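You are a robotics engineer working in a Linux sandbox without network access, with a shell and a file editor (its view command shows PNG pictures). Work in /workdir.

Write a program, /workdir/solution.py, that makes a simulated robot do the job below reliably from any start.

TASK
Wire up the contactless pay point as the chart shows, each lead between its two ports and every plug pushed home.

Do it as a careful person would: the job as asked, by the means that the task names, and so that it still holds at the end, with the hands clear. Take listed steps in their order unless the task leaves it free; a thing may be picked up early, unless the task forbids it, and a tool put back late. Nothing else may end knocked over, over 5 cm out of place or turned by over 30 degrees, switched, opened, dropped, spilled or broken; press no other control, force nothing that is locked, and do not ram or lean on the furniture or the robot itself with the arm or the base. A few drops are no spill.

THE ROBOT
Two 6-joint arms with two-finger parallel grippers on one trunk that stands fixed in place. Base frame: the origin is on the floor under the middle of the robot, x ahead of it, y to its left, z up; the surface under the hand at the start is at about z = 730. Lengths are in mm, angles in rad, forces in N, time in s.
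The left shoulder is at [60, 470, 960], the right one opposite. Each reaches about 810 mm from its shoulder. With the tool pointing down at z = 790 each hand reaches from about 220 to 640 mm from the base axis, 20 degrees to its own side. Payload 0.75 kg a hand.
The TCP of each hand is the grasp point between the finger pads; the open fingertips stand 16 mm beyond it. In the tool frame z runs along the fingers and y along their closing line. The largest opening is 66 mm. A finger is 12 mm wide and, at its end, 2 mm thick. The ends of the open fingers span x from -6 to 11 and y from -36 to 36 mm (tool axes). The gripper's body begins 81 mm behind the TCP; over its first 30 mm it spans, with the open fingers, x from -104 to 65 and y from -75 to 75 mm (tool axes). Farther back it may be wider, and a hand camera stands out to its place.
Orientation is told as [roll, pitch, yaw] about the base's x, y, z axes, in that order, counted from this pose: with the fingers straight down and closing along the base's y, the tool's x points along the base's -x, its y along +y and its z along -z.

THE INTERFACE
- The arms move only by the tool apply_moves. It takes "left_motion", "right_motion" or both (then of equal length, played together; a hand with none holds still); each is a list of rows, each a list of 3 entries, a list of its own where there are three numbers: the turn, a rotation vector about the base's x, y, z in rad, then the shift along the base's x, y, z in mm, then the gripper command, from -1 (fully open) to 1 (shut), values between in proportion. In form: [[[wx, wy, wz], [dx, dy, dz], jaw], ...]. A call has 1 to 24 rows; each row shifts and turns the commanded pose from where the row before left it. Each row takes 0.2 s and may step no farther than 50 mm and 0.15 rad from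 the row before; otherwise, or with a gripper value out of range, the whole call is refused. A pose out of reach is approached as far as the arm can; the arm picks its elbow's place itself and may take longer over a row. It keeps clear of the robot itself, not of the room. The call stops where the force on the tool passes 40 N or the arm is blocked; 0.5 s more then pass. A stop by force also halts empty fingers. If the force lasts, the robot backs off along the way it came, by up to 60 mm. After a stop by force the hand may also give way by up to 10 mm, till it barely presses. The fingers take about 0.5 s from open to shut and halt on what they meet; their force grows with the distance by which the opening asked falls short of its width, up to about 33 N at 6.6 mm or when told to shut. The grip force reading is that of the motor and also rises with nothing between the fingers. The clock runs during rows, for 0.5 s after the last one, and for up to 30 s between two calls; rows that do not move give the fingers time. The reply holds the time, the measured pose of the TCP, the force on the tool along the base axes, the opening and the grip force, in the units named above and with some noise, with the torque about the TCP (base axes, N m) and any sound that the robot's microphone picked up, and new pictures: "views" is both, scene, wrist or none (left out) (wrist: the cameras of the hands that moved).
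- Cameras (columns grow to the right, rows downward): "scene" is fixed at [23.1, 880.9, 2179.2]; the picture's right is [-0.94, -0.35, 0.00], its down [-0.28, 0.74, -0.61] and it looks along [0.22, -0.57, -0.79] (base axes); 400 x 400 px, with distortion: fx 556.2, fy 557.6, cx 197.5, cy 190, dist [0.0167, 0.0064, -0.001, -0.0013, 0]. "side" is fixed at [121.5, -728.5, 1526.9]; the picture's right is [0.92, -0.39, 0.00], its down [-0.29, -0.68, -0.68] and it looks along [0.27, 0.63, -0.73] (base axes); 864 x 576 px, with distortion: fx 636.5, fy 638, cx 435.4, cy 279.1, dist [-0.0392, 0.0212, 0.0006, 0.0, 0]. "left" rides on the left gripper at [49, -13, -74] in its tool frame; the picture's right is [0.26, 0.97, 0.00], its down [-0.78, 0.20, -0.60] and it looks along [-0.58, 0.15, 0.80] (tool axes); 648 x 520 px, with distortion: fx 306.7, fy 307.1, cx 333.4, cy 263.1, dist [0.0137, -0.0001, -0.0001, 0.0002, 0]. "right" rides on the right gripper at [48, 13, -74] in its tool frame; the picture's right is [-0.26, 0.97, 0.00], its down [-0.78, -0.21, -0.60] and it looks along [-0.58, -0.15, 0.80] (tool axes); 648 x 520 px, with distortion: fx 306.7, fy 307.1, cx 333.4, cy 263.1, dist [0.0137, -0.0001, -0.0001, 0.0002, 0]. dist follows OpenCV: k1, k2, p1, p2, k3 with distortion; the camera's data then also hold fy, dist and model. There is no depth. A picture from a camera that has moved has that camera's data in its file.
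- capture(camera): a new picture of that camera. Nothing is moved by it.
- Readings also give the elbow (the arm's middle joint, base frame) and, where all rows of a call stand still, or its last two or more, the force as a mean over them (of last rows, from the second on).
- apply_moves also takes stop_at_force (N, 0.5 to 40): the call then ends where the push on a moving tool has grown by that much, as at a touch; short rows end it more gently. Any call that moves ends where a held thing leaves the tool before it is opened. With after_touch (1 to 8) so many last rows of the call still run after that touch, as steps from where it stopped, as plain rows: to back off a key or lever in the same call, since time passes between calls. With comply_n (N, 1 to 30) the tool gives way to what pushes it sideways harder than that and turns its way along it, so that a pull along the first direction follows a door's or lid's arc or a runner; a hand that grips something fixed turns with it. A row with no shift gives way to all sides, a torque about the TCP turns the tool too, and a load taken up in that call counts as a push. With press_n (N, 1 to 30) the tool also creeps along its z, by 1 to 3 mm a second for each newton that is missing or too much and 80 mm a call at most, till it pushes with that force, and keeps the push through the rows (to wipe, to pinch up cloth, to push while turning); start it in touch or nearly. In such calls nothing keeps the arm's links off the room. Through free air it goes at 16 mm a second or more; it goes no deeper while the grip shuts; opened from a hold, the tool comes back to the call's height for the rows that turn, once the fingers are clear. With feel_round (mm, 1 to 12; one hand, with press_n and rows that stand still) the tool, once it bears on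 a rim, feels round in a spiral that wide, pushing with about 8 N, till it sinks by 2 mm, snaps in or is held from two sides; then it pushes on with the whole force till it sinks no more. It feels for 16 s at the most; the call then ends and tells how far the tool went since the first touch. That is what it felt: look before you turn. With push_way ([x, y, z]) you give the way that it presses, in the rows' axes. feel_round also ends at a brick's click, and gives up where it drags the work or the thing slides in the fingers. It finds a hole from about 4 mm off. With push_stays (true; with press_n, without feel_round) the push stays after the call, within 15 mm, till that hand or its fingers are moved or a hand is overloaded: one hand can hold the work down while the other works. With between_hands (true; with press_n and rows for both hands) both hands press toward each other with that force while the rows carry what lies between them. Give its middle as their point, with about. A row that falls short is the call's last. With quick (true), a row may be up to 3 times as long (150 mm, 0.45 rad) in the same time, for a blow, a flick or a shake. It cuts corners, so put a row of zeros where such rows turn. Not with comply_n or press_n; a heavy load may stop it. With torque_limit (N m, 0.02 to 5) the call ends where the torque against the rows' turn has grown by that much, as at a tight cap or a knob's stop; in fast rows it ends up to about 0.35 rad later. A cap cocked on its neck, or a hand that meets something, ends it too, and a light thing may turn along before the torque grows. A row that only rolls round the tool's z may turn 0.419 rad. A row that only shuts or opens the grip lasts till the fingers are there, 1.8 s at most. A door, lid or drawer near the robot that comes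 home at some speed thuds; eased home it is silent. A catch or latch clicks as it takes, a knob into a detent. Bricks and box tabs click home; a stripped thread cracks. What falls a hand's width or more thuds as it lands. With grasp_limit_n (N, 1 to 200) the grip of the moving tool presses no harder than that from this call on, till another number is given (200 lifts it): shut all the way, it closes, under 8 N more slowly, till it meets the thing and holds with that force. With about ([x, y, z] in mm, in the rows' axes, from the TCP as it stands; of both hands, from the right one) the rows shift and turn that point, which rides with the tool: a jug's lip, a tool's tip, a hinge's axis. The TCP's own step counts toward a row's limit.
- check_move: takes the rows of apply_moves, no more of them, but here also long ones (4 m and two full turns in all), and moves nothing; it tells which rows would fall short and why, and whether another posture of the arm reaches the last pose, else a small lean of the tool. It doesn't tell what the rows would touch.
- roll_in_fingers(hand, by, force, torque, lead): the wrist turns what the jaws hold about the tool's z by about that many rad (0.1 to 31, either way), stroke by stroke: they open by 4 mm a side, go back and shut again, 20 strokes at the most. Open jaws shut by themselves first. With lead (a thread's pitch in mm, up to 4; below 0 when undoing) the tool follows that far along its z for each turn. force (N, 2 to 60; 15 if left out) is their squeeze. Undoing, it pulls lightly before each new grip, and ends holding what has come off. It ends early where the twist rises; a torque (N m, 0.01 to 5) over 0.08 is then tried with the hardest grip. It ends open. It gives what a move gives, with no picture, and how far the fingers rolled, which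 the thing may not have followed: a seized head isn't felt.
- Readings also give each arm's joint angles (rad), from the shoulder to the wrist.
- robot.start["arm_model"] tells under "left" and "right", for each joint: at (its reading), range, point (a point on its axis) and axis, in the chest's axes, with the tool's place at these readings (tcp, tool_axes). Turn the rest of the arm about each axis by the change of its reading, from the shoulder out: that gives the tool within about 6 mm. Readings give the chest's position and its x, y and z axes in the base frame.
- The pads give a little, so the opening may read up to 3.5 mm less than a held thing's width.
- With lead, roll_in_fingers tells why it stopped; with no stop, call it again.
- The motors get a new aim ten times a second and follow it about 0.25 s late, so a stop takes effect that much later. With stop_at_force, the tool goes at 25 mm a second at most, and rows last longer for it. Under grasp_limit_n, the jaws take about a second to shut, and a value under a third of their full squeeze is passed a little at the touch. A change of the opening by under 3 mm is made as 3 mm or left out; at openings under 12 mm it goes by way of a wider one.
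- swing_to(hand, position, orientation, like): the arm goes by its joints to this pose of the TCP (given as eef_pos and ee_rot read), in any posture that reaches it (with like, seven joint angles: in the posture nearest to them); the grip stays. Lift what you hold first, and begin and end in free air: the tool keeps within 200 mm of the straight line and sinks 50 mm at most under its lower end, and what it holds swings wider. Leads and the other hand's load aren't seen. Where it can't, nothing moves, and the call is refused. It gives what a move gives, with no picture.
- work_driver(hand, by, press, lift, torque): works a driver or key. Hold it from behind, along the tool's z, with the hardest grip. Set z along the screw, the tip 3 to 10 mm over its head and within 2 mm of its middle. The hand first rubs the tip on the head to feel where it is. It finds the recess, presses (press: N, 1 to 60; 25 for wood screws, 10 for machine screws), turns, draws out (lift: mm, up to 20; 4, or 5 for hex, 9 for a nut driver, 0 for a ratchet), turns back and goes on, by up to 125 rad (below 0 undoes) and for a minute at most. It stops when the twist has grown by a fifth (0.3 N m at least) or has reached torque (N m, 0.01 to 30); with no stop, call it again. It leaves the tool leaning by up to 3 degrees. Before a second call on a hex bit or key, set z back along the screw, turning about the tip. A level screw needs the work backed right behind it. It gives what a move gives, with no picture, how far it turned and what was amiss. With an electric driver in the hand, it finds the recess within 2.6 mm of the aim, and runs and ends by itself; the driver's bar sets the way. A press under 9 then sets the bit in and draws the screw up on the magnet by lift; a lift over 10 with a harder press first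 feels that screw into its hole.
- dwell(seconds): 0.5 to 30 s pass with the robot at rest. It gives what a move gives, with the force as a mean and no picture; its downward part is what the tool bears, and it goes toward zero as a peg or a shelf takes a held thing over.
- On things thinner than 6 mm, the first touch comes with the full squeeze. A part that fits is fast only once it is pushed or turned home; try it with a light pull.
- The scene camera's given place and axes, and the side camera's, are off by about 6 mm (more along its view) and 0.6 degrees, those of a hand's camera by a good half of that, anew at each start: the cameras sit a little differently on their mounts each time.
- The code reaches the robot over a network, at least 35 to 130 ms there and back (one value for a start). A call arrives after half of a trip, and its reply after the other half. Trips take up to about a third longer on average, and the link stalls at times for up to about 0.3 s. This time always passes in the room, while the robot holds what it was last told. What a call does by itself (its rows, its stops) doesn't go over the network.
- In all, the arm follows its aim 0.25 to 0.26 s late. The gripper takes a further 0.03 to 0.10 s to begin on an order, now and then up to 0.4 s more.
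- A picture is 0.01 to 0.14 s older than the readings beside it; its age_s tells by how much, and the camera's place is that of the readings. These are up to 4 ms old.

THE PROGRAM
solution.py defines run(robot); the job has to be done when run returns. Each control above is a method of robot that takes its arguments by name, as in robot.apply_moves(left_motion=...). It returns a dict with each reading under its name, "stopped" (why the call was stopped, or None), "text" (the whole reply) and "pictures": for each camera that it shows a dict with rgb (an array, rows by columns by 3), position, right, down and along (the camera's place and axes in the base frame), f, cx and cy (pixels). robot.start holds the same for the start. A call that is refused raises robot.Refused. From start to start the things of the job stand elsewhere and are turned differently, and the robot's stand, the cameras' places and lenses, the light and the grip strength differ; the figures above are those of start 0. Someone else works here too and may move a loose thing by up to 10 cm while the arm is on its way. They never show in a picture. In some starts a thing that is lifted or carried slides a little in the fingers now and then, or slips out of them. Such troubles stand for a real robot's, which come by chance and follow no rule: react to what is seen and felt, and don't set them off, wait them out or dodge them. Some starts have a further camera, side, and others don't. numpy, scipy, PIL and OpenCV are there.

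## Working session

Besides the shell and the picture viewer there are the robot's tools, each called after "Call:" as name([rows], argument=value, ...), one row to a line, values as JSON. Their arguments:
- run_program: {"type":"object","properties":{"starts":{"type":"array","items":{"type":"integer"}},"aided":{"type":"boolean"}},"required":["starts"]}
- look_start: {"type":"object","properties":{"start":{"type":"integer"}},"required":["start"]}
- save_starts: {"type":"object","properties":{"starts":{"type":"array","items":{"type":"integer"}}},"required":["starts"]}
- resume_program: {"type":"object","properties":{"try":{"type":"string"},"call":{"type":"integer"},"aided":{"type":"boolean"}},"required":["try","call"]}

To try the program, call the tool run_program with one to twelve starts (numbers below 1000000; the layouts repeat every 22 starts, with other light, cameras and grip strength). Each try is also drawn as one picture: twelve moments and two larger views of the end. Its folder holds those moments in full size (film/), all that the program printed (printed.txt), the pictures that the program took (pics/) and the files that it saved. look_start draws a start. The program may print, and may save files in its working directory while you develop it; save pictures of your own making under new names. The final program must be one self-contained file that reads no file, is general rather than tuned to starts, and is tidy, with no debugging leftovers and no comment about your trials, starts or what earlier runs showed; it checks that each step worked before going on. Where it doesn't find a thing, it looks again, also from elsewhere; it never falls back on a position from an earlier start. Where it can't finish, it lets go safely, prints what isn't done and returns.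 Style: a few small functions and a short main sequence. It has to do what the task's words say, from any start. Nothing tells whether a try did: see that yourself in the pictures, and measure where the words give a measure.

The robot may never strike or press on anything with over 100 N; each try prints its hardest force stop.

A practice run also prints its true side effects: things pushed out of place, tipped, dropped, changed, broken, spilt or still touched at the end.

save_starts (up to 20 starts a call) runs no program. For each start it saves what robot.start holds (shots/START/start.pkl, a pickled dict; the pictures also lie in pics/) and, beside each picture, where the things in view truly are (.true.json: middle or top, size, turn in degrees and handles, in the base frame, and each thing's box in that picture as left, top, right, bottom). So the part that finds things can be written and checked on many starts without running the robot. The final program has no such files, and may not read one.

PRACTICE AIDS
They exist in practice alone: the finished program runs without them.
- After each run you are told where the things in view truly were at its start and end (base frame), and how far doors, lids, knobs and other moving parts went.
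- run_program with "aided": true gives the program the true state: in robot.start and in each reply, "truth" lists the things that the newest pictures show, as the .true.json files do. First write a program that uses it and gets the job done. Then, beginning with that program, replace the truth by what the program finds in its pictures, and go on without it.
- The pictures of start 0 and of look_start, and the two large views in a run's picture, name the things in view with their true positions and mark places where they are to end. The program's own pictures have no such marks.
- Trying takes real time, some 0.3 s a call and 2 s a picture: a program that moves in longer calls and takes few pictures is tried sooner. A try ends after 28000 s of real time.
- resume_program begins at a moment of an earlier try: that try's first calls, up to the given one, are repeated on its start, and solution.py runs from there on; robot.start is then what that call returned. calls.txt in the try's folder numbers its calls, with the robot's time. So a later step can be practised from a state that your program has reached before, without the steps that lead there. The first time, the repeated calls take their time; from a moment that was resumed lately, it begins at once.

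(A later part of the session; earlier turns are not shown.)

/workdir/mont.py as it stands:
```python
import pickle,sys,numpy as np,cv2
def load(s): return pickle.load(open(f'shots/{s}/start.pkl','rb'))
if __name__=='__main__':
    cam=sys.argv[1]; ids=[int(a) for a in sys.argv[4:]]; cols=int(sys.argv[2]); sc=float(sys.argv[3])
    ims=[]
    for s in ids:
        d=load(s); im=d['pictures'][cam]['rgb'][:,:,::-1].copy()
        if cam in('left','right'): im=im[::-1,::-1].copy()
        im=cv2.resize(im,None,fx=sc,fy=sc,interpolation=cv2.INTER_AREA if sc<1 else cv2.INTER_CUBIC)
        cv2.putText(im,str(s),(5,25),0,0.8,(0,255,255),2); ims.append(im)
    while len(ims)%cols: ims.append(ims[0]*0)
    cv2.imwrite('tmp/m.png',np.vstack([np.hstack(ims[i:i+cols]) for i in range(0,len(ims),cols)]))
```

View /workdir/tmp/m1.png

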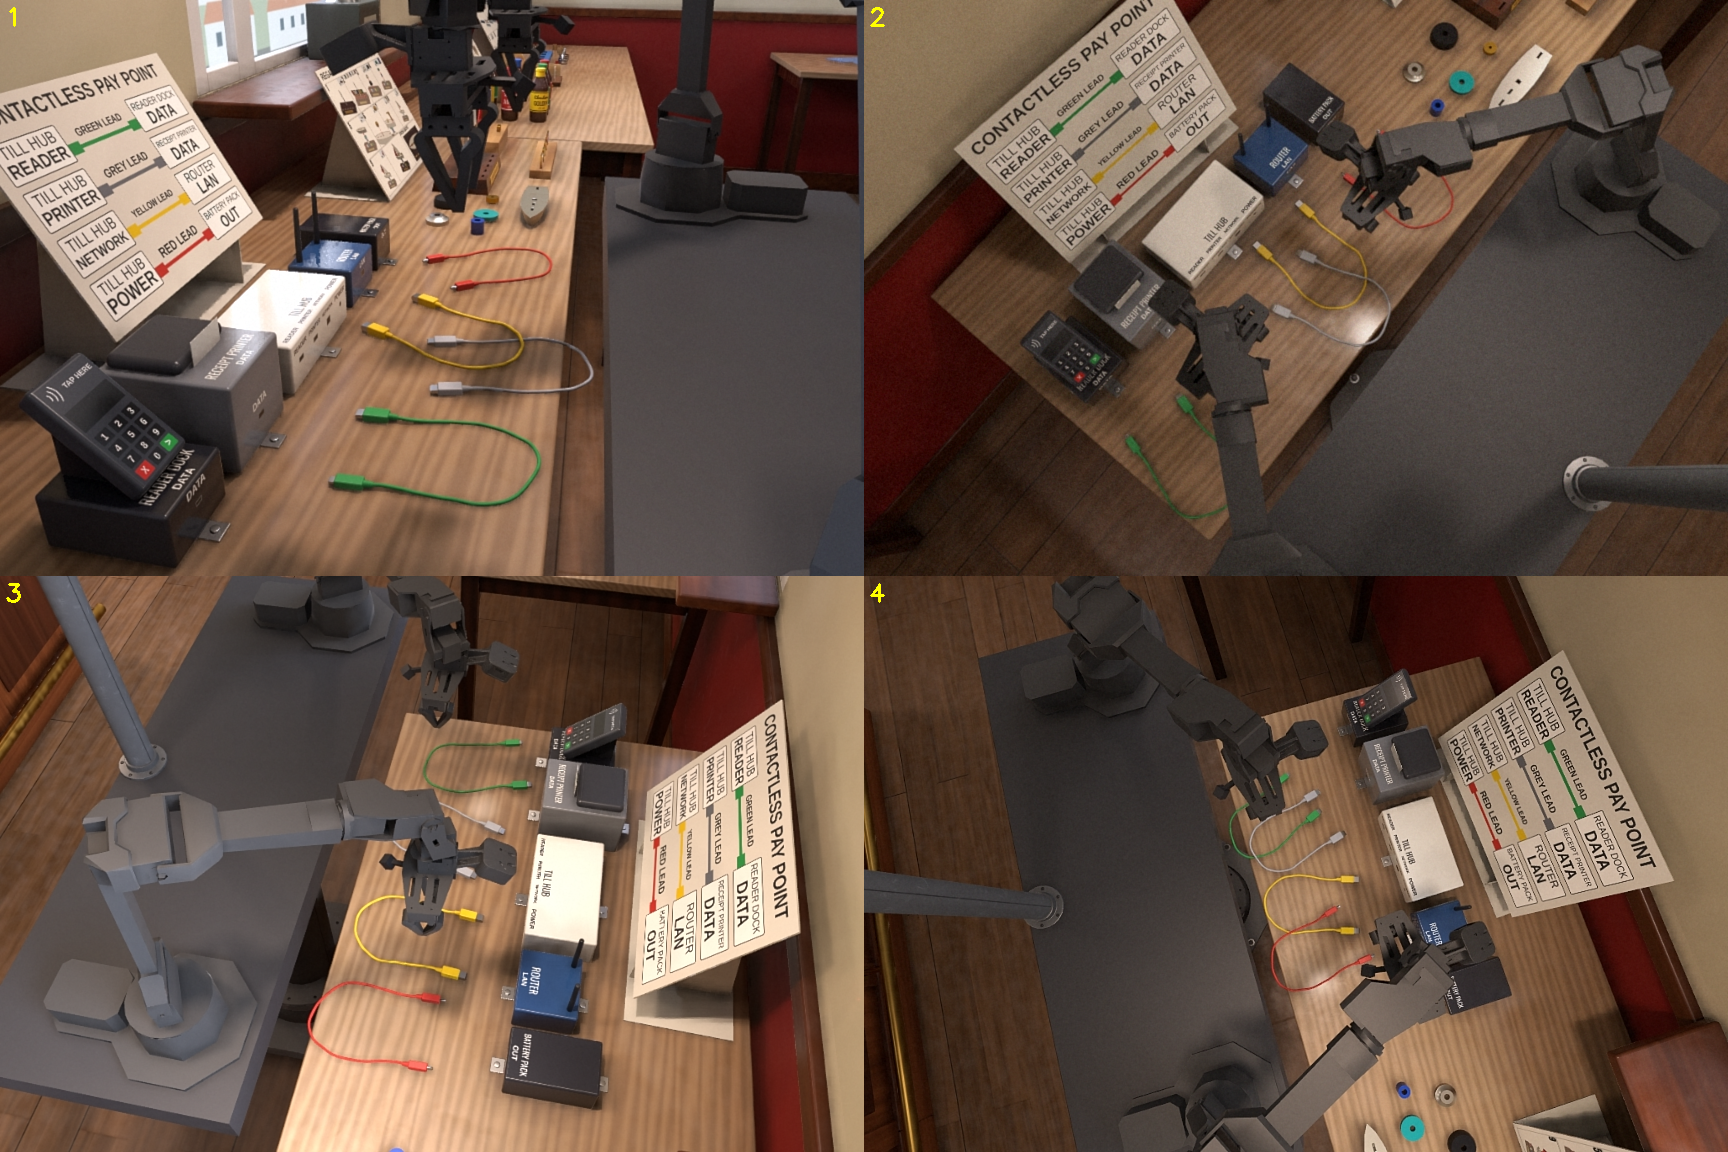

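```bash
cd /workdir; python3 mont.py side 3 0.75 5 6 7 8 9 10 11 12 13; cp tmp/m.png tmp/m1.png; python3 mont.py side 3 0.75 14 15 16 17 18 19 20 21 22; cp tmp/m.png tmp/m2.png
python3 - <<'E'
import json,glob
for s in range(40):
    th={}
    for f in glob.glob(f'/workdir/shots/{s}/pics/*.true.json'):
        for t in json.load(open(f))['things']:
            th[(t['name'],tuple(t.get('centre',t.get('top',[]))))]=t
    print(s,' | '.join(f"{k[0][:3]} {int(k[1][0])},{int(k[1][1])},{int(k[1][2])} y{int(t['yaw'])} t{t.get('tilt')} {int(t['size'][0])}" for k,t in sorted(th.items()) if 'plug' in k[0]), set(k[0] for k in th if 'plug' not in k[0] and 'lead' not in k[0]))
E
```

```text
0 gre 435,107,735 y-120 t90 17 | gre 491,208,734 y-120 t90 14 | gre 408,-81,735 y-109 t90 17 | gre 445,28,735 y-109 t90 17 | red 419,-468,736 y-102 t90 12 | red 444,-354,736 y-102 t90 12 | yel 428,-131,736 y-79 t90 15 | yel 451,-244,736 y-79 t90 15 set()
1 gre 424,191,734 y-88 t90 14 | gre 429,75,735 y-88 t90 17 | gre 357,4,735 y-76 t90 17 | gre 385,-109,735 y-76 t90 17 | red 389,-288,736 y-55 t90 12 | red 455,-384,736 y-55 t90 12 | yel 434,-222,736 y-115 t90 15 | yel 482,-116,736 y-115 t90 15 set()
2 gre 413,322,735 y-103 t90 17 | gre 438,435,734 y-103 t90 14 | gre 384,78,735 y-76 t90 17 | gre 412,-34,735 y-76 t90 17 | red 445,-208,736 y-90 t90 12 | red 446,-324,736 y-90 t90 12 | yel 474,-104,736 y-95 t90 15 | yel 484,12,736 y-95 t90 15 {'column'}
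3 gre 462,271,734 y-75 t90 14 | gre 492,159,735 y-75 t90 17 | gre 418,-66,735 y-108 t90 17 | gre 455,44,735 y-108 t90 17 | red 405,-325,736 y-89 t90 12 | red 406,-441,736 y-89 t90 12 | yel 430,-273,736 y-96 t90 15 | yel 442,-158,736 y-96 t90 15 {'sea disc', 'bell foot', 'column'}
4 gre 352,153,734 y-68 t90 14 | gre 395,45,735 y-68 t90 17 | gre 405,93,735 y-76 t90 17 | gre 433,-19,735 y-75 t90 17 | red 370,-178,736 y-76 t90 12 | red 411,-301,736 y-83 t90 12 | yel 394,-230,736 y-108 t90 15 | yel 429,-120,736 y-108 t90 15 {'column'}
5 gre 344,360,734 y-52 t90 14 | gre 417,269,735 y-51 t90 17 | gre 377,42,735 y-93 t90 17 | gre 387,156,735 y-89 t90 17 | red 354,-247,736 y-70 t90 12 | red 393,-356,736 y-70 t90 12 | yel 377,-122,736 y-99 t90 15 | yel 396,-8,736 y-99 t90 15 set()
6 gre 399,278,735 y-114 t90 17 | gre 446,384,734 y-114 t90 14 | gre 431,105,735 y-98 t90 17 | gre 446,220,735 y-98 t90 17 | red 465,-189,736 y-88 t90 12 | red 469,-305,736 y-88 t90 12 | yel 396,153,736 y-86 t90 15 | yel 404,37,736 y-85 t90 15 {'column'}
7 gre 413,304,735 y-92 t90 17 | gre 416,420,734 y-92 t90 14 | gre 375,87,735 y-62 t90 17 | gre 424,-18,735 y-67 t90 17 | red 371,-205,736 y-57 t90 12 | red 434,-302,736 y-57 t90 12 | yel 403,40,736 y-81 t90 15 | yel 421,-75,736 y-83 t90 15 {'wiring chart'}
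8 gre 357,242,734 y-69 t90 14 | gre 400,134,735 y-69 t90 17 | gre 314,139,735 y-51 t90 17 | gre 379,44,735 y-51 t89 17 | red 438,-248,736 y-92 t90 12 | red 442,-132,736 y-93 t90 12 | yel 366,-149,737 y-108 t88 15 | yel 404,-38,736 y-109 t90 15 {'bell foot', 'column', 'wiring chart'}
9 gre 416,300,734 y-87 t90 14 | gre 423,184,735 y-87 t90 17 | gre 429,83,735 y-58 t90 17 | gre 489,-16,735 y-56 t90 17 | red 410,-370,736 y-112 t90 12 | red 453,-263,736 y-110 t90 12 | yel 454,-184,736 y-88 t90 15 | yel 464,-87,737 y-85 t88 15 set()
10 gre 401,200,734 y-69 t90 14 | gre 445,92,735 y-69 t90 17 | gre 375,0,735 y-85 t90 17 | gre 387,-117,735 y-82 t90 17 | red 442,-399,736 y-96 t90 12 | red 454,-283,736 y-96 t90 12 | yel 475,-60,736 y-82 t90 15 | yel 492,-175,736 y-82 t90 15 {'bell foot', 'column'}
11 gre 336,269,734 y-64 t90 14 | gre 388,165,735 y-64 t90 17 | gre 427,90,735 y-88 t90 17 | gre 431,-26,735 y-88 t90 17 | red 443,-414,736 y-96 t90 12 | red 455,-299,736 y-96 t90 12 | yel 450,-178,736 y-92 t90 15 | yel 454,-62,736 y-92 t90 15 set()
12 gre 429,42,735 y-124 t90 17 | gre 492,139,734 y-124 t90 14 | gre 444,-57,735 y-75 t90 17 | gre 476,-169,735 y-79 t90 17 | red 459,-366,736 y-84 t90 12 | red 471,-482,736 y-84 t90 12 | yel 471,-219,736 y-92 t90 15 | yel 474,-103,736 y-92 t90 15 {'column'}
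13 gre 378,416,734 y-80 t90 14 | gre 399,302,735 y-80 t90 17 | gre 427,241,735 y-59 t90 17 | gre 486,144,735 y-64 t90 17 | red 456,-108,736 y-81 t90 12 | red 474,-223,736 y-81 t90 12 | yel 470,71,736 y-71 t90 15 | yel 487,-38,736 y-80 t90 15 {'column'}
14 gre 378,224,734 y-59 t90 14 | gre 439,126,735 y-60 t90 17 | gre 376,-50,736 y-117 t88 17 | gre 425,55,736 y-114 t88 17 | red 395,-428,736 y-109 t90 12 | red 433,-318,736 y-109 t90 12 | yel 443,-169,736 y-103 t90 15 | yel 468,-55,736 y-104 t90 15 set()
15 gre 400,306,735 y-121 t90 17 | gre 459,406,734 y-121 t90 14 | gre 440,247,735 y-67 t90 17 | gre 485,140,735 y-67 t90 17 | red 331,-128,736 y-64 t90 12 | red 383,-232,736 y-64 t90 12 | yel 452,-57,736 y-93 t90 15 | yel 459,58,736 y-93 t90 15 {'column'}
16 gre 379,301,735 y-92 t90 17 | gre 382,417,734 y-92 t90 14 | gre 417,88,735 y-71 t90 17 | gre 463,-17,735 y-74 t90 17 | red 403,-256,736 y-120 t90 12 | red 442,-147,736 y-116 t90 12 | yel 465,-86,736 y-95 t90 15 | yel 472,28,736 y-92 t90 15 {'column'}
17 gre 329,331,734 y-64 t90 14 | gre 381,227,735 y-64 t90 17 | gre 364,46,735 y-71 t90 17 | gre 401,-65,735 y-68 t90 17 | red 363,-243,736 y-86 t90 12 | red 371,-359,736 y-86 t90 12 | yel 420,-13,736 y-80 t90 15 | yel 441,-127,736 y-79 t90 15 {'wiring chart'}
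18 gre 372,275,735 y-114 t90 17 | gre 419,382,734 y-114 t90 14 | gre 367,64,735 y-113 t90 17 | gre 412,171,735 y-113 t90 17 | red 379,-181,736 y-71 t90 12 | red 417,-291,736 y-71 t90 12 | yel 381,-4,736 y-75 t90 15 | yel 412,-116,736 y-75 t90 15 set()
19 gre 382,399,734 y-55 t90 14 | gre 450,305,735 y-55 t90 17 | gre 363,0,735 y-104 t90 17 | gre 407,121,735 y-102 t90 17 | red 438,-166,736 y-75 t90 12 | red 468,-278,736 y-75 t90 12 | yel 407,74,736 y-75 t90 15 | yel 455,-35,736 y-71 t90 15 set()
20 gre 428,290,734 y-79 t90 14 | gre 452,176,735 y-79 t90 17 | gre 391,-31,735 y-116 t90 17 | gre 443,73,735 y-116 t90 17 | red 421,-428,736 y-92 t90 12 | red 426,-312,736 y-92 t90 12 | yel 392,-207,736 y-117 t90 15 | yel 444,-104,736 y-117 t90 15 {'sea disc', 'bell foot', 'column', 'wiring chart'}
21 gre 356,300,734 y-81 t90 14 | gre 376,186,735 y-81 t90 17 | gre 436,137,735 y-73 t90 17 | gre 469,25,735 y-73 t90 17 | red 487,-420,736 y-93 t90 12 | red 493,-304,736 y-93 t90 12 | yel 441,-167,736 y-100 t90 15 | yel 460,-53,736 y-100 t90 15 {'bell foot', 'column'}
22 gre 435,106,735 y-120 t90 17 | gre 491,208,734 y-120 t90 14 | gre 408,-81,735 y-109 t90 17 | gre 445,28,735 y-109 t90 17 | red 419,-468,736 y-102 t90 12 | red 444,-354,736 y-102 t90 12 | yel 428,-131,736 y-79 t90 15 | yel 451,-245,736 y-79 t90 15 {'sea disc', 'bell foot', 'column', 'wiring chart'}
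23 gre 424,191,734 y-88 t90 14 | gre 429,75,735 y-88 t90 17 | gre 357,4,735 y-76 t90 17 | gre 385,-109,735 y-76 t90 17 | red 389,-288,736 y-55 t90 12 | red 455,-384,736 y-55 t90 12 | yel 434,-222,736 y-115 t90 15 | yel 482,-116,736 y-115 t90 15 {'column'}
24 gre 413,322,735 y-103 t90 17 | gre 438,435,734 y-103 t90 14 | gre 384,78,735 y-76 t90 17 | gre 412,-34,735 y-76 t90 17 | red 445,-208,736 y-90 t90 12 | red 446,-324,736 y-90 t90 12 | yel 474,-104,736 y-95 t90 15 | yel 484,12,736 y-95 t90 15 set()
25 gre 462,271,734 y-75 t90 14 | gre 492,159,735 y-75 t90 17 | gre 418,-66,735 y-108 t90 17 | gre 455,44,735 y-108 t90 17 | red 405,-324,736 y-89 t90 12 | red 406,-440,736 y-89 t90 12 | yel 431,-273,736 y-96 t90 15 | yel 442,-157,736 y-96 t90 15 set()
26 gre 352,153,734 y-68 t90 14 | gre 395,45,735 y-68 t90 17 | gre 405,93,735 y-76 t90 17 | gre 433,-19,735 y-75 t90 17 | red 370,-178,736 y-76 t90 12 | red 411,-301,736 y-83 t90 12 | yel 394,-230,736 y-108 t90 15 | yel 429,-120,736 y-108 t90 15 {'sea disc', 'bell foot', 'column'}
27 gre 344,360,734 y-52 t90 14 | gre 417,269,735 y-51 t90 17 | gre 377,42,735 y-93 t90 17 | gre 387,156,735 y-89 t90 17 | red 354,-247,736 y-70 t90 12 | red 393,-356,736 y-70 t90 12 | yel 377,-122,736 y-99 t90 15 | yel 396,-8,736 y-99 t90 15 {'bell foot', 'column', 'wiring chart'}
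28 gre 399,278,735 y-114 t90 17 | gre 446,384,734 y-114 t90 14 | gre 431,105,735 y-98 t90 17 | gre 446,220,735 y-98 t90 17 | red 465,-190,736 y-88 t90 12 | red 469,-306,736 y-88 t90 12 | yel 396,153,736 y-86 t90 15 | yel 404,37,736 y-85 t90 15 set()
29 gre 414,304,735 y-92 t90 17 | gre 416,420,734 y-92 t90 14 | gre 375,87,735 y-62 t90 17 | gre 424,-18,735 y-67 t90 17 | red 371,-205,736 y-57 t90 12 | red 434,-303,736 y-57 t90 12 | yel 403,40,736 y-81 t90 15 | yel 421,-75,736 y-83 t90 15 {'wiring chart'}
30 gre 357,242,734 y-69 t90 14 | gre 400,134,735 y-69 t90 17 | gre 314,139,735 y-51 t90 17 | gre 379,44,735 y-51 t89 17 | red 438,-248,736 y-92 t90 12 | red 442,-132,736 y-93 t90 12 | yel 366,-149,737 y-108 t88 15 | yel 404,-38,736 y-109 t90 15 set()
31 gre 416,300,734 y-87 t90 14 | gre 423,184,735 y-87 t90 17 | gre 429,83,735 y-58 t90 17 | gre 489,-16,735 y-56 t90 17 | red 410,-370,736 y-112 t90 12 | red 453,-263,736 y-110 t90 12 | yel 454,-184,736 y-88 t90 15 | yel 464,-87,737 y-85 t88 15 {'column'}
32 gre 401,200,734 y-69 t90 14 | gre 445,92,735 y-69 t90 17 | gre 375,0,735 y-85 t90 17 | gre 387,-117,735 y-82 t90 17 | red 442,-399,736 y-96 t90 12 | red 454,-283,736 y-96 t90 12 | yel 475,-60,736 y-82 t90 15 | yel 492,-175,736 y-82 t90 15 set()
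33 gre 336,269,734 y-64 t90 14 | gre 388,165,735 y-64 t90 17 | gre 427,90,735 y-88 t90 17 | gre 431,-26,735 y-88 t90 17 | red 443,-414,736 y-96 t90 12 | red 455,-299,736 y-96 t90 12 | yel 450,-178,736 y-92 t90 15 | yel 454,-62,736 y-92 t90 15 set()
34 gre 429,42,735 y-124 t90 17 | gre 492,139,734 y-124 t90 14 | gre 444,-57,735 y-75 t90 17 | gre 476,-169,735 y-79 t90 17 | red 459,-366,736 y-84 t90 12 | red 471,-482,736 y-84 t90 12 | yel 471,-219,736 y-92 t90 15 | yel 474,-103,736 y-92 t90 15 set()
35 gre 378,416,734 y-80 t90 14 | gre 399,302,735 y-80 t90 17 | gre 427,241,735 y-59 t90 17 | gre 486,144,735 y-64 t90 17 | red 456,-108,736 y-81 t90 12 | red 474,-223,736 y-81 t90 12 | yel 470,71,736 y-71 t90 15 | yel 487,-38,736 y-80 t90 15 {'column'}
36 gre 378,224,734 y-59 t90 14 | gre 439,126,735 y-60 t90 17 | gre 376,-50,736 y-117 t88 17 | gre 425,55,736 y-114 t88 17 | red 395,-428,736 y-109 t90 12 | red 433,-318,736 y-109 t90 12 | yel 443,-169,736 y-103 t90 15 | yel 468,-55,736 y-104 t90 15 {'wiring chart'}
37 gre 399,306,735 y-121 t90 17 | gre 459,406,734 y-121 t90 14 | gre 440,248,735 y-67 t90 17 | gre 485,141,735 y-67 t90 17 | red 331,-128,736 y-64 t90 12 | red 383,-232,736 y-64 t90 12 | yel 452,-57,736 y-93 t90 15 | yel 459,59,736 y-93 t90 15 {'wiring chart'}
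38 gre 379,301,735 y-92 t90 17 | gre 382,417,734 y-92 t90 14 | gre 417,88,735 y-71 t90 17 | gre 463,-17,735 y-74 t90 17 | red 403,-256,736 y-120 t90 12 | red 442,-147,736 y-116 t90 12 | yel 465,-86,736 y-95 t90 15 | yel 472,28,736 y-92 t90 15 {'column'}
39 gre 329,331,734 y-64 t90 14 | gre 381,227,735 y-64 t90 17 | gre 364,46,735 y-71 t90 17 | gre 401,-65,735 y-68 t90 17 | red 363,-243,736 y-86 t90 12 | red 371,-359,736 y-86 t90 12 | yel 420,-13,736 y-80 t90 15 | yel 441,-127,736 y-79 t90 15 set()
```

View /workdir/tmp/m1.png

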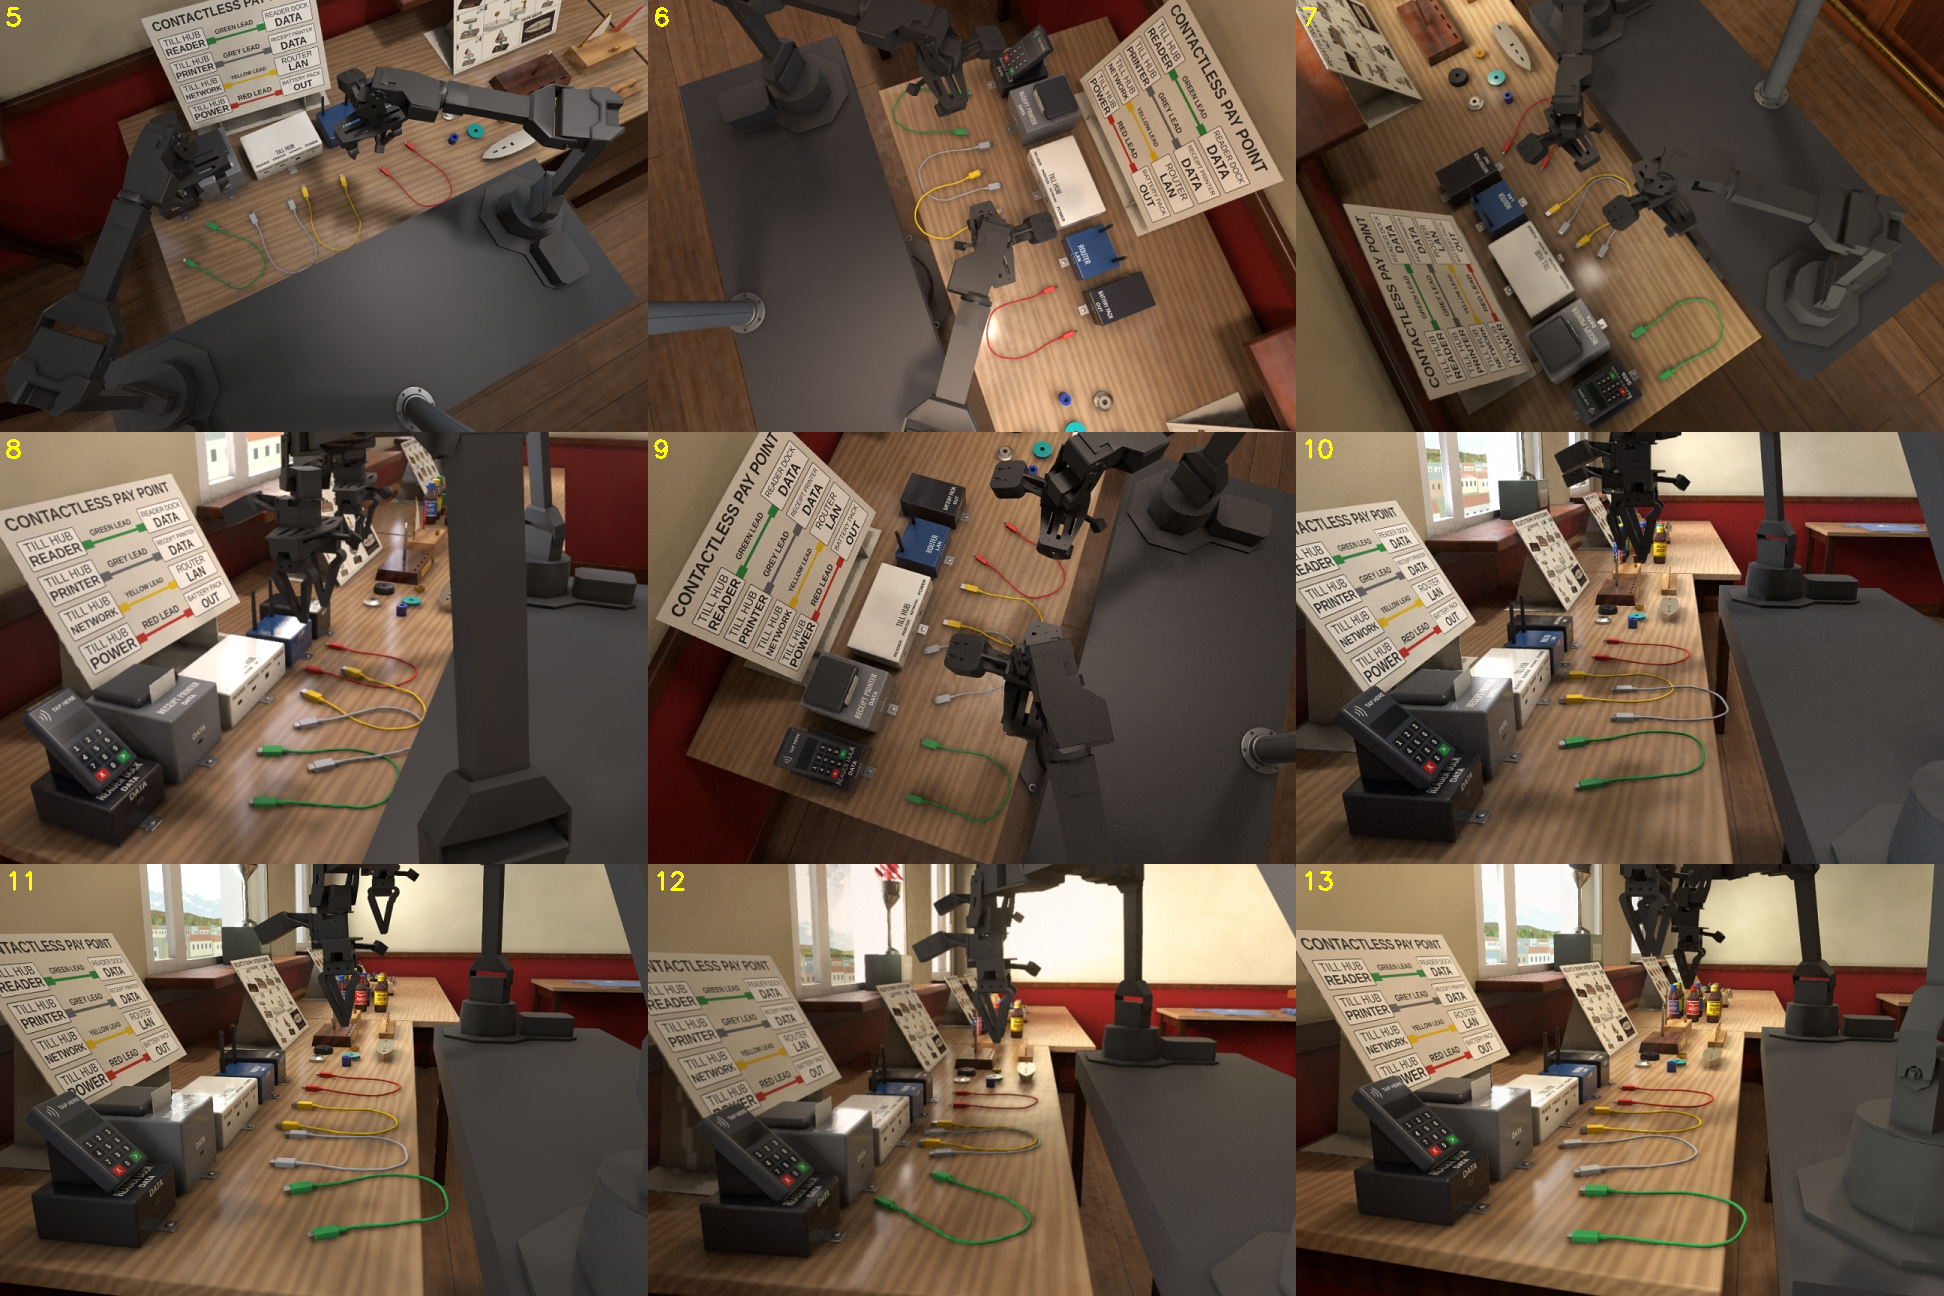

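View /workdir/tmp/m2.png

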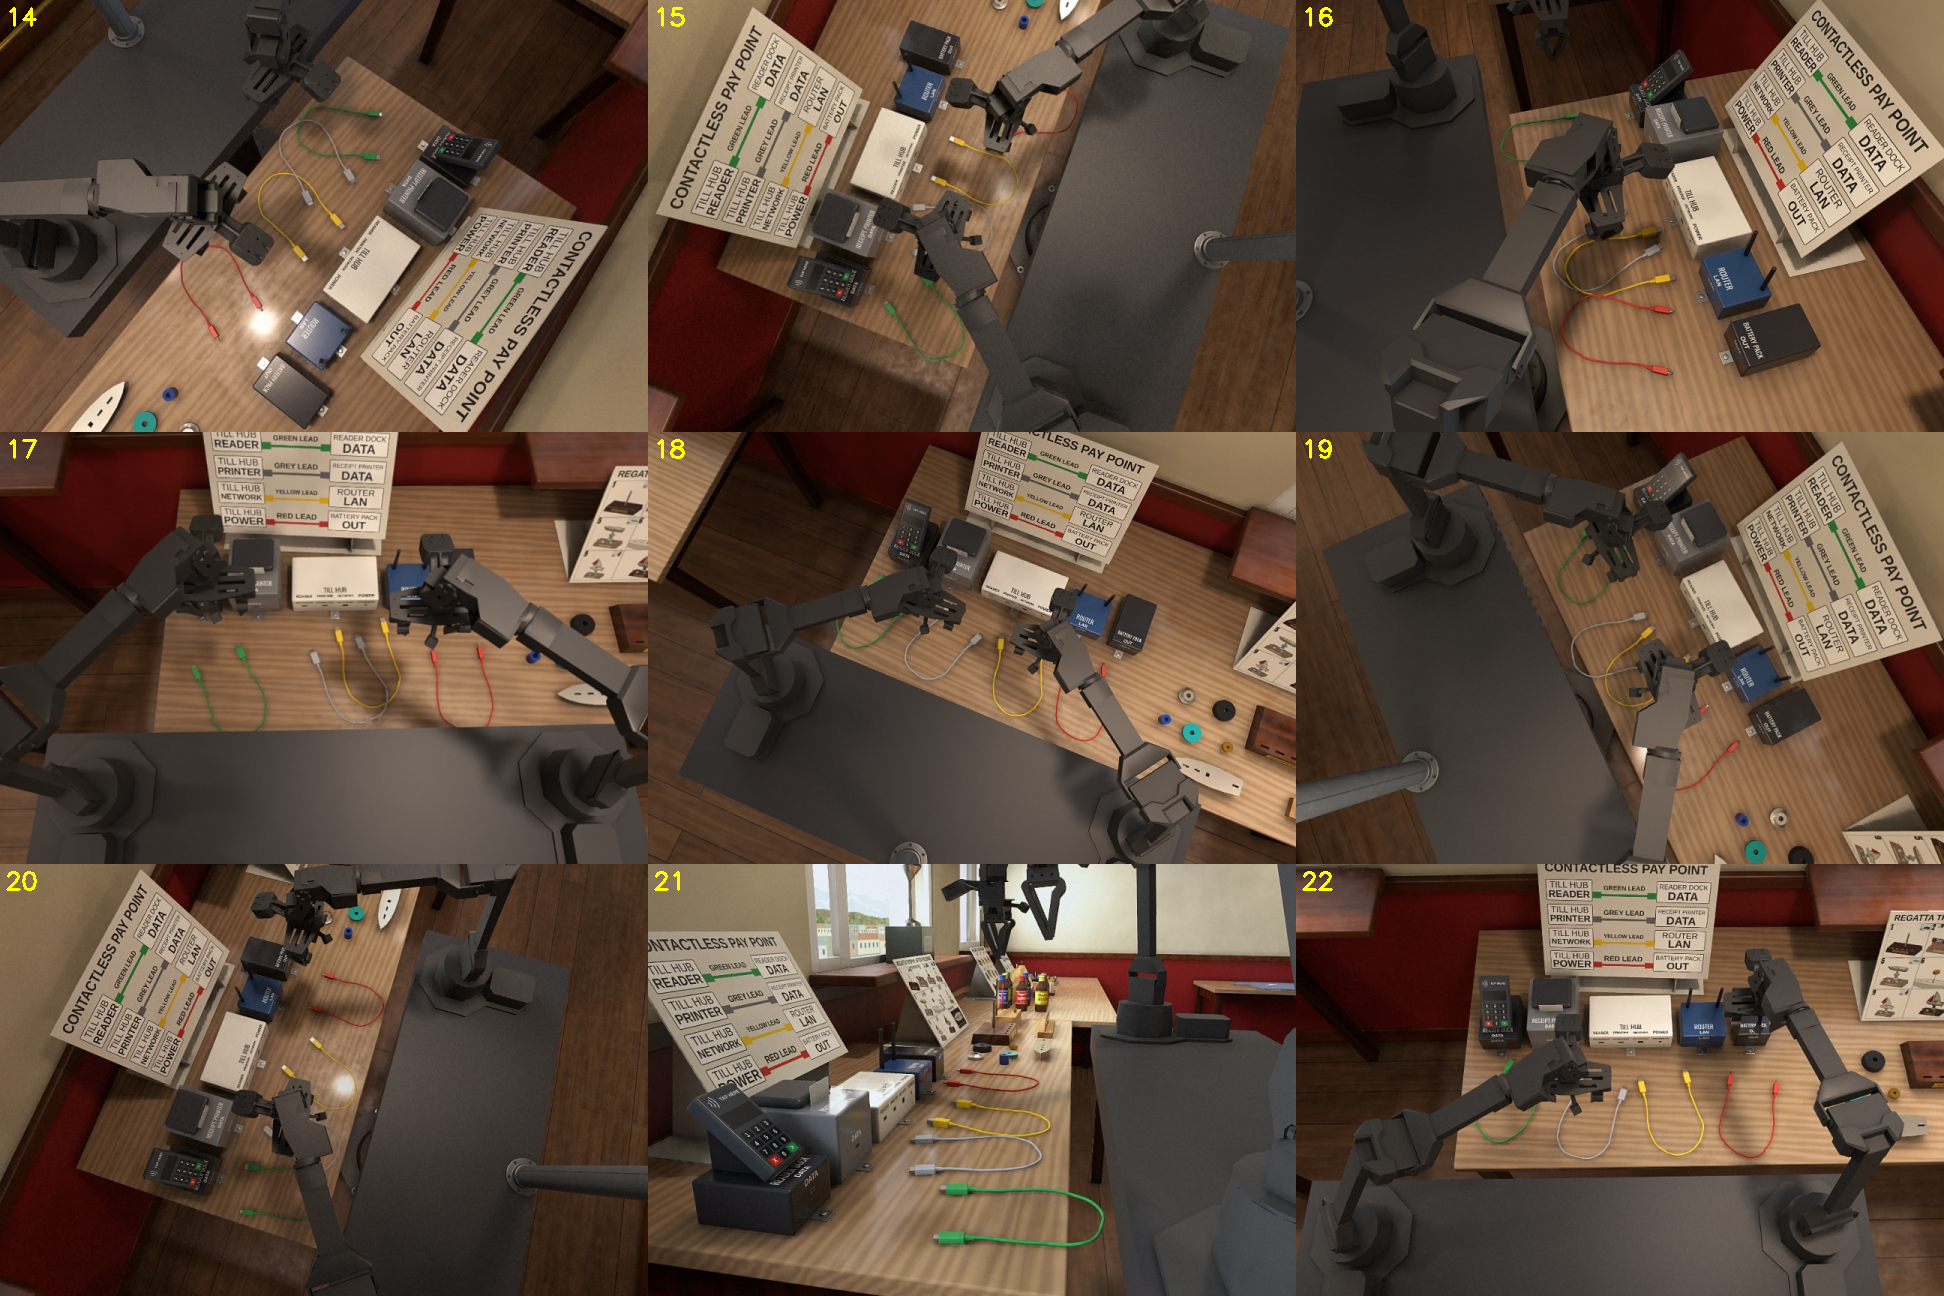

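```bash
cd /workdir; cat > util.py <<'E'
import pickle,json,glob,numpy as np,cv2
from scipy.spatial.transform import Rotation as Rot
def load(s): return pickle.load(open(f'/workdir/shots/{s}/start.pkl','rb'))
def KD(p): return np.array([[p['f'],0,p['cx']],[0,p['fy'],p['cy']],[0,0,1.]]),np.array(p['dist'],float)
def Rc(p): return np.array([p['right'],p['down'],p['along']],float).T
def proj(p,X):
    X=np.asarray(X,float); sh=X.shape[:-1]
    Y=(X.reshape(-1,3)-p['position'])@Rc(p)
    x=Y[:,0]/Y[:,2];y=Y[:,1]/Y[:,2];r=x*x+y*y;k1,k2,p1,p2,k3=p['dist']
    g=1+k1*r+k2*r*r
    u=x*g+2*p1*x*y+p2*(r+2*x*x); v=y*g+p1*(r+2*y*y)+2*p2*x*y
    o=np.stack([u*p['f']+p['cx'],v*p['fy']+p['cy']],-1); o[Y[:,2]<=0]=-1e4
    return o.reshape(sh+(2,))
def ray(p,uv):
    K,D=KD(p); n=cv2.undistortPoints(np.array(uv,float).reshape(-1,1,2),K,D).reshape(-1,2)
    return np.c_[n,np.ones(len(n))]@Rc(p).T
def onz(p,uv,z):
    d=ray(p,uv); return p['position']+d*((z-p['position'][2])/d[:,2:3])
def topview(p,z=730,x0=200,x1=750,y0=-550,y1=550,s=1):
    xs=np.arange(x1,x0,-1/s);ys=np.arange(y1,y0,-1/s)
    X=np.stack(np.broadcast_arrays(xs[:,None],ys[None,:],z),-1)
    uv=proj(p,X).astype(np.float32)
    return cv2.remap(p['rgb'][:,:,::-1].copy(),uv[...,0],uv[...,1],cv2.INTER_CUBIC)
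E
python3 - <<'E'
from util import *
ims=[]
for s in (22,17):
    d=load(s); im=topview(d['pictures']['side'],s=1.5)
    for x in range(200,750,50): cv2.line(im,(0,int((750-x)*1.5)),(im.shape[1],int((750-x)*1.5)),(255,255,0),1); cv2.putText(im,str(x),(0,int((750-x)*1.5)),0,.5,(0,255,255))
    for y in range(-500,550,100): cv2.line(im,(int((550-y)*1.5),0),(int((550-y)*1.5),im.shape[0]),(255,255,0),1); cv2.putText(im,str(y),(int((550-y)*1.5),15),0,.5,(0,255,255))
    ims.append(im)
cv2.imwrite('tmp/m1.png',ims[0])
E
```

```text
(no output)
```

View /workdir/tmp/m1.png

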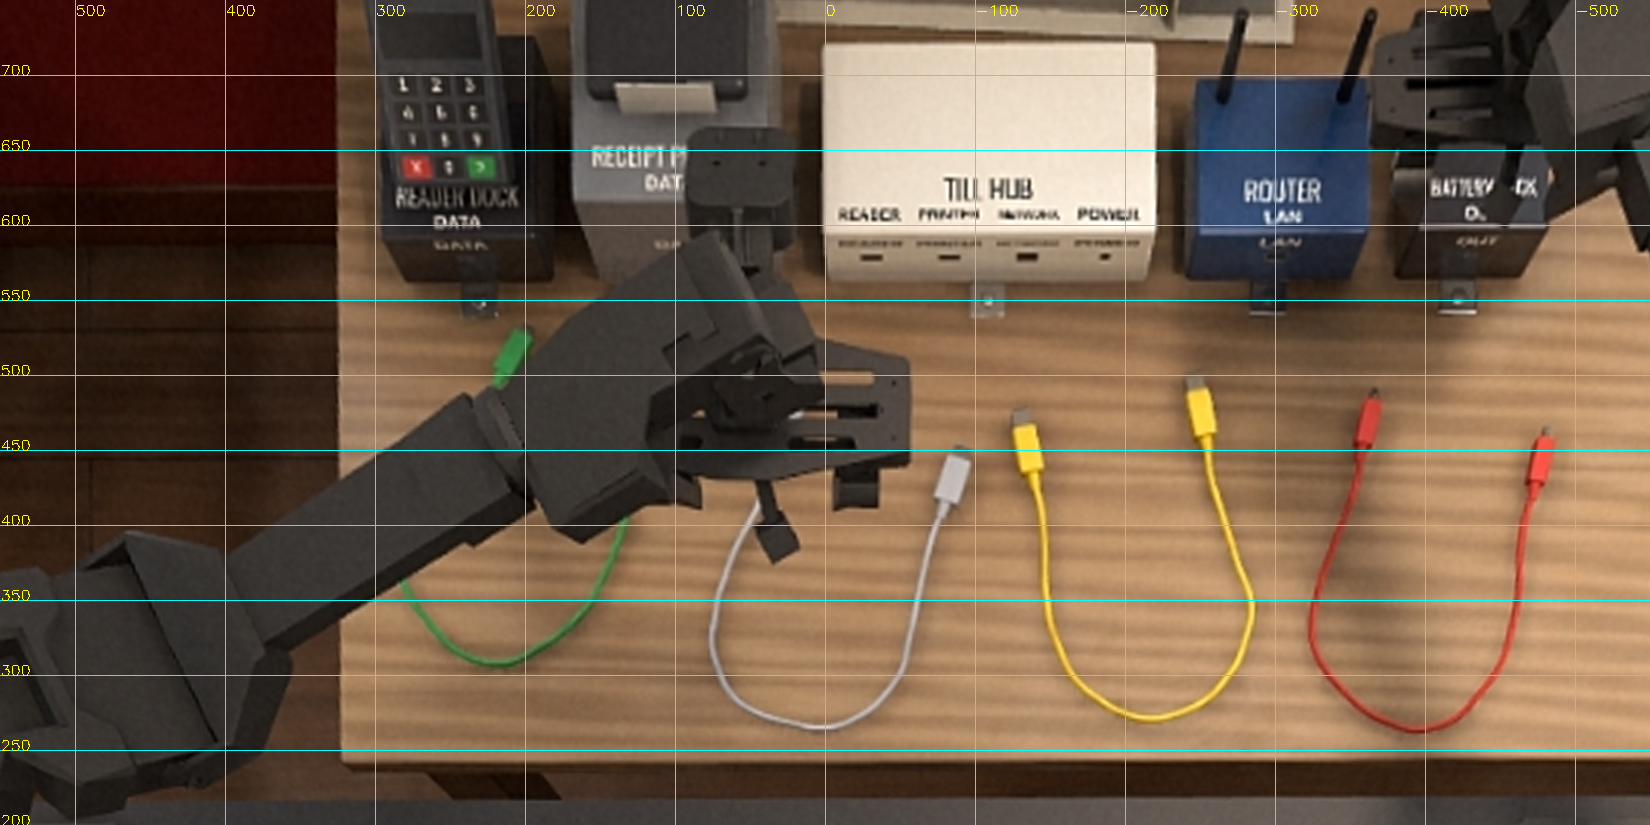

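```bash
cd /workdir; cat > devlib.py <<'E'
import pickle,numpy as np,time
from scipy.spatial.transform import Rotation as Rot
LOG=[]
def rot(rpy): return Rot.from_euler('xyz',rpy)
class Arm:
    def __init__(s,robot,hand):
        s.r=robot;s.h=hand;s.last=robot.start
        s.p=np.array(s.last[hand+'_eef_pos'],float);s.R=rot(s.last[hand+'_ee_rot']);s.jaw=-1
    def rows(s,p,R,jaw,step=40,turn=0.12,n=None):
        d=np.array(p,float)-s.p;w=(R*s.R.inv()).as_rotvec()
        n=n or int(max(1,np.ceil(np.linalg.norm(d)/step),np.ceil(np.linalg.norm(w)/turn)))
        return [[list(map(float,w/n)),list(map(float,d/n)),jaw]]*n
    def go(s,p,rpy,jaw=None,still=2,**kw):
        jaw=s.jaw if jaw is None else jaw
        R=rot(rpy); rows=s.rows(p,R,jaw,kw.pop('step',40))+[[[0,0,0],[0,0,0],jaw]]*still
        r=s.r.apply_moves(**{s.h+'_motion':rows},**kw)
        s.p=np.array(p,float);s.R=R;s.jaw=jaw;s.last=r
        print(s.h,'cmd',np.round(p,1),np.round(rpy,3),'got',r[s.h+'_eef_pos'],r[s.h+'_ee_rot'],'F',r[s.h+'_ft_force'],r['stopped'],'t',r['clock'])
        LOG.append(r); return r
def save(name='log.pkl'): pickle.dump(LOG,open(name,'wb'))
E
cat > solution.py <<'E'
import os,sys
print(os.getcwd(), os.listdir('.'))
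import pickle,numpy as np,time
E
cat devlib.py > solution.py; cat >> solution.py <<'E'
def run(robot):
    import os
    print(os.getcwd(),os.path.exists('/workdir/util.py'),[a for a in dir(robot) if not a.startswith('_')])
    L=Arm(robot,'left');R=Arm(robot,'right')
    r=L.go([380,230,900],[0,-0.5,0],views='wrist'); print(r['text']); print({k:type(v) for k,v in r.items()})
    for y in (235,95):
        L.go([430,y,830],[0,-0.5,0],views='wrist')
        L.go([490,y,790],[0,-0.5,0],views='wrist')
        L.go([490,y,790],[0,-0.8,0],views='wrist')
        L.go([430,y,830],[0,-0.5,0])
    L.go([380,300,950],[0,-0.3,0],views='wrist')
    R.go([380,-230,900],[0,-0.5,0],views='wrist')
    for y in (-105,-290,-415):
        R.go([430,y,830],[0,-0.5,0],views='wrist')
        R.go([490,y,790],[0,-0.5,0],views='wrist')
        R.go([490,y,790],[0,-0.8,0],views='wrist')
        R.go([430,y,830],[0,-0.5,0])
    r=robot.check_move(right_motion=[[[0,0,0],[100,500,0],-1]]); print(r)
    save()
E
```

```text
(no output)
```

Call:
run_program(starts=[0], aided=true)

```text
start 0: the program ran to its end; ended at 38 s after 24 calls; force stops 0; side effects: none; picture: runs/003_start0/film.png
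truly, at the start (base frame, mm): green lead middle [362.0, 215.0, 732.0]; green plug middle [491.0, 208.0, 734.0], turned -120.0 degrees; green plug middle [435.0, 107.0, 735.0], turned -120.0 degrees; grey lead middle [316.0, 12.0, 732.0]; grey plug middle [445.0, 28.0, 735.0], turned -109.0 degrees; grey plug middle [408.0, -81.0, 735.0], turned -109.0 degrees; yellow lead middle [324.0, -211.0, 733.0]; yellow plug middle [428.0, -131.0, 736.0], turned -79.0 degrees; yellow plug middle [451.0, -244.0, 736.0], turned -79.0 degrees; red lead middle [317.0, -386.0, 733.0]; red plug middle [444.0, -354.0, 736.0], turned -102.0 degrees; red plug middle [419.0, -468.0, 736.0], turned -102.0 degrees
truly, at the end (base frame, mm): green lead middle [362.0, 215.0, 732.0]; green plug middle [491.0, 208.0, 734.0], turned -120.0 degrees; green plug middle [435.0, 107.0, 735.0], turned -120.0 degrees; grey lead middle [316.0, 12.0, 732.0]; grey plug middle [445.0, 28.0, 735.0], turned -109.0 degrees; grey plug middle [408.0, -81.0, 735.0], turned -109.0 degrees; yellow lead middle [324.0, -211.0, 733.0]; yellow plug middle [428.0, -131.0, 736.0], turned -79.0 degrees; yellow plug middle [451.0, -244.0, 736.0], turned -79.0 degrees; red lead middle [317.0, -386.0, 733.0]; red plug middle [444.0, -354.0, 736.0], turned -102.0 degrees; red plug middle [419.0, -468.0, 736.0], turned -102.0 degrees; column middle [405.0, -585.0, 743.0], turned -90.0 degrees; bell foot middle [490.0, -625.0, 738.0], turned -90.0 degrees; sea disc middle [400.0, -665.0, 736.0], turned -90.0 degrees; round tier middle [490.0, -730.0, 739.0], turned -90.0 degrees
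m and 0.0 rad; no clear posture reaches the last pose from here)', 'truth': [{'name': 'green lead', 'centre': [362.0, 215.0, 732.0], 'corners': [[292.0, 208.0, 732.0], [415.0, 118.0, 735.0], [473.0, 219.0, 734.0], [347.0, 283.0, 732.0]], 'top_z': 735.0}, {'name': 'green plug', 'centre': [491.0, 208.0, 734.0], 'size': [14.0, 9.0, 46.0], 'yaw': -120.0, 'tilt': 90, 'foot_top_z': [730.0, 739.0]}, {'name': 'green plug', 'centre': [435.0, 107.0, 735.0], 'size': [17.0, 10.0, 49.0], 'yaw': -120.0, 'tilt': 90, 'foot_top_z': [730.0, 740.0]}, {'name': 'grey lead', 'centre': [316.0, 12.0, 732.0], 'corners': [[253.0, -17.0, 732.0], [386.0, -74.0, 735.0], [424.0, 36.0, 735.0], [276.0, 69.0, 732.0]], 'top_z': 735.0}, {'name': 'grey plug', 'centre': [445.0, 28.0, 735.0], 'size': [17.0, 10.0, 49.0], 'yaw': -109.0, 'tilt': 90, 'foot_top_z': [730.0, 740.0]}, {'name': 'grey plug', 'centre': [408.0, -81.0, 735.0], 'size': [17.0, 10.0, 49.0], 'yaw': -109.0, 'tilt': 90, 'foot_top_z': [730.0, 740.0]}, {'name': 'yellow lead', 'centre': [324.0, -211.0, 733.0], 'corners': [[264.0, -180.0, 732.0], [285.0, -266.0, 732.0], [427.0, -249.0, 736.0], [404.0, -136.0, 736.0]], 'top_z': 736.0}, {'name': 'yellow plug', 'centre': [428.0, -131.0, 736.0], 'size': [15.0, 13.0, 53.0], 'yaw': -79.0, 'tilt': 90, 'foot_top_z': [730.0, 743.0]}, {'name': 'yellow plug', 'centre': [451.0, -244.0, 736.0], 'size': [15.0, 13.0, 53.0], 'yaw': -79.0, 'tilt': 90, 'foot_top_z': [730.0, 743.0]}, {'name': 'red lead', 'centre': [317.0, -386.0, 733.0], 'corners': [[252.0, -413.0, 732.0], [397.0, -463.0, 736.0], [422.0, -349.0, 736.0], [288.0, -325.0, 732.0]], 'top_z': 736.0}, {'name': 'red plug', 'centre': [444.0, -354.0, 736.0], 'size': [12.0, 12.0, 50.0], 'yaw': -102.0, 'tilt': 90, 'foot_top_z': [730.0, 742.0]}, {'name': 'red plug',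 'centre': [419.0, -468.0, 736.0], 'size': [12.0, 12.0, 50.0], 'yaw': -102.0, 'tilt': 90, 'foot_top_z': [730.0, 742.0]}, {'name': 'column', 'centre': [405.0, -585.0, 743.0], 'size': [26.0, 26.0, 26.0], 'yaw': -90.0, 'tilt': 0, 'foot_top_z': [730.0, 756.0]}, {'name': 'bell foot', 'centre': [490.0, -625.0, 738.0], 'size': [46.0, 46.0, 16.0], 'yaw': -90.0, 'tilt': 0, 'foot_top_z': [730.0, 746.0]}, {'name': 'sea disc', 'centre': [400.0, -665.0, 736.0], 'size': [50.0, 50.0, 12.0], 'yaw': -90.0, 'tilt': 0, 'foot_top_z': [730.0, 742.0]}, {'name': 'boat hull', 'centre': [310.0, -722.0, 743.0], 'size': [200.0, 56.0, 26.0], 'yaw': -90.0, 'tilt': 0, 'foot_top_z': [730.0, 756.0]}], 'pictures': {}}
```

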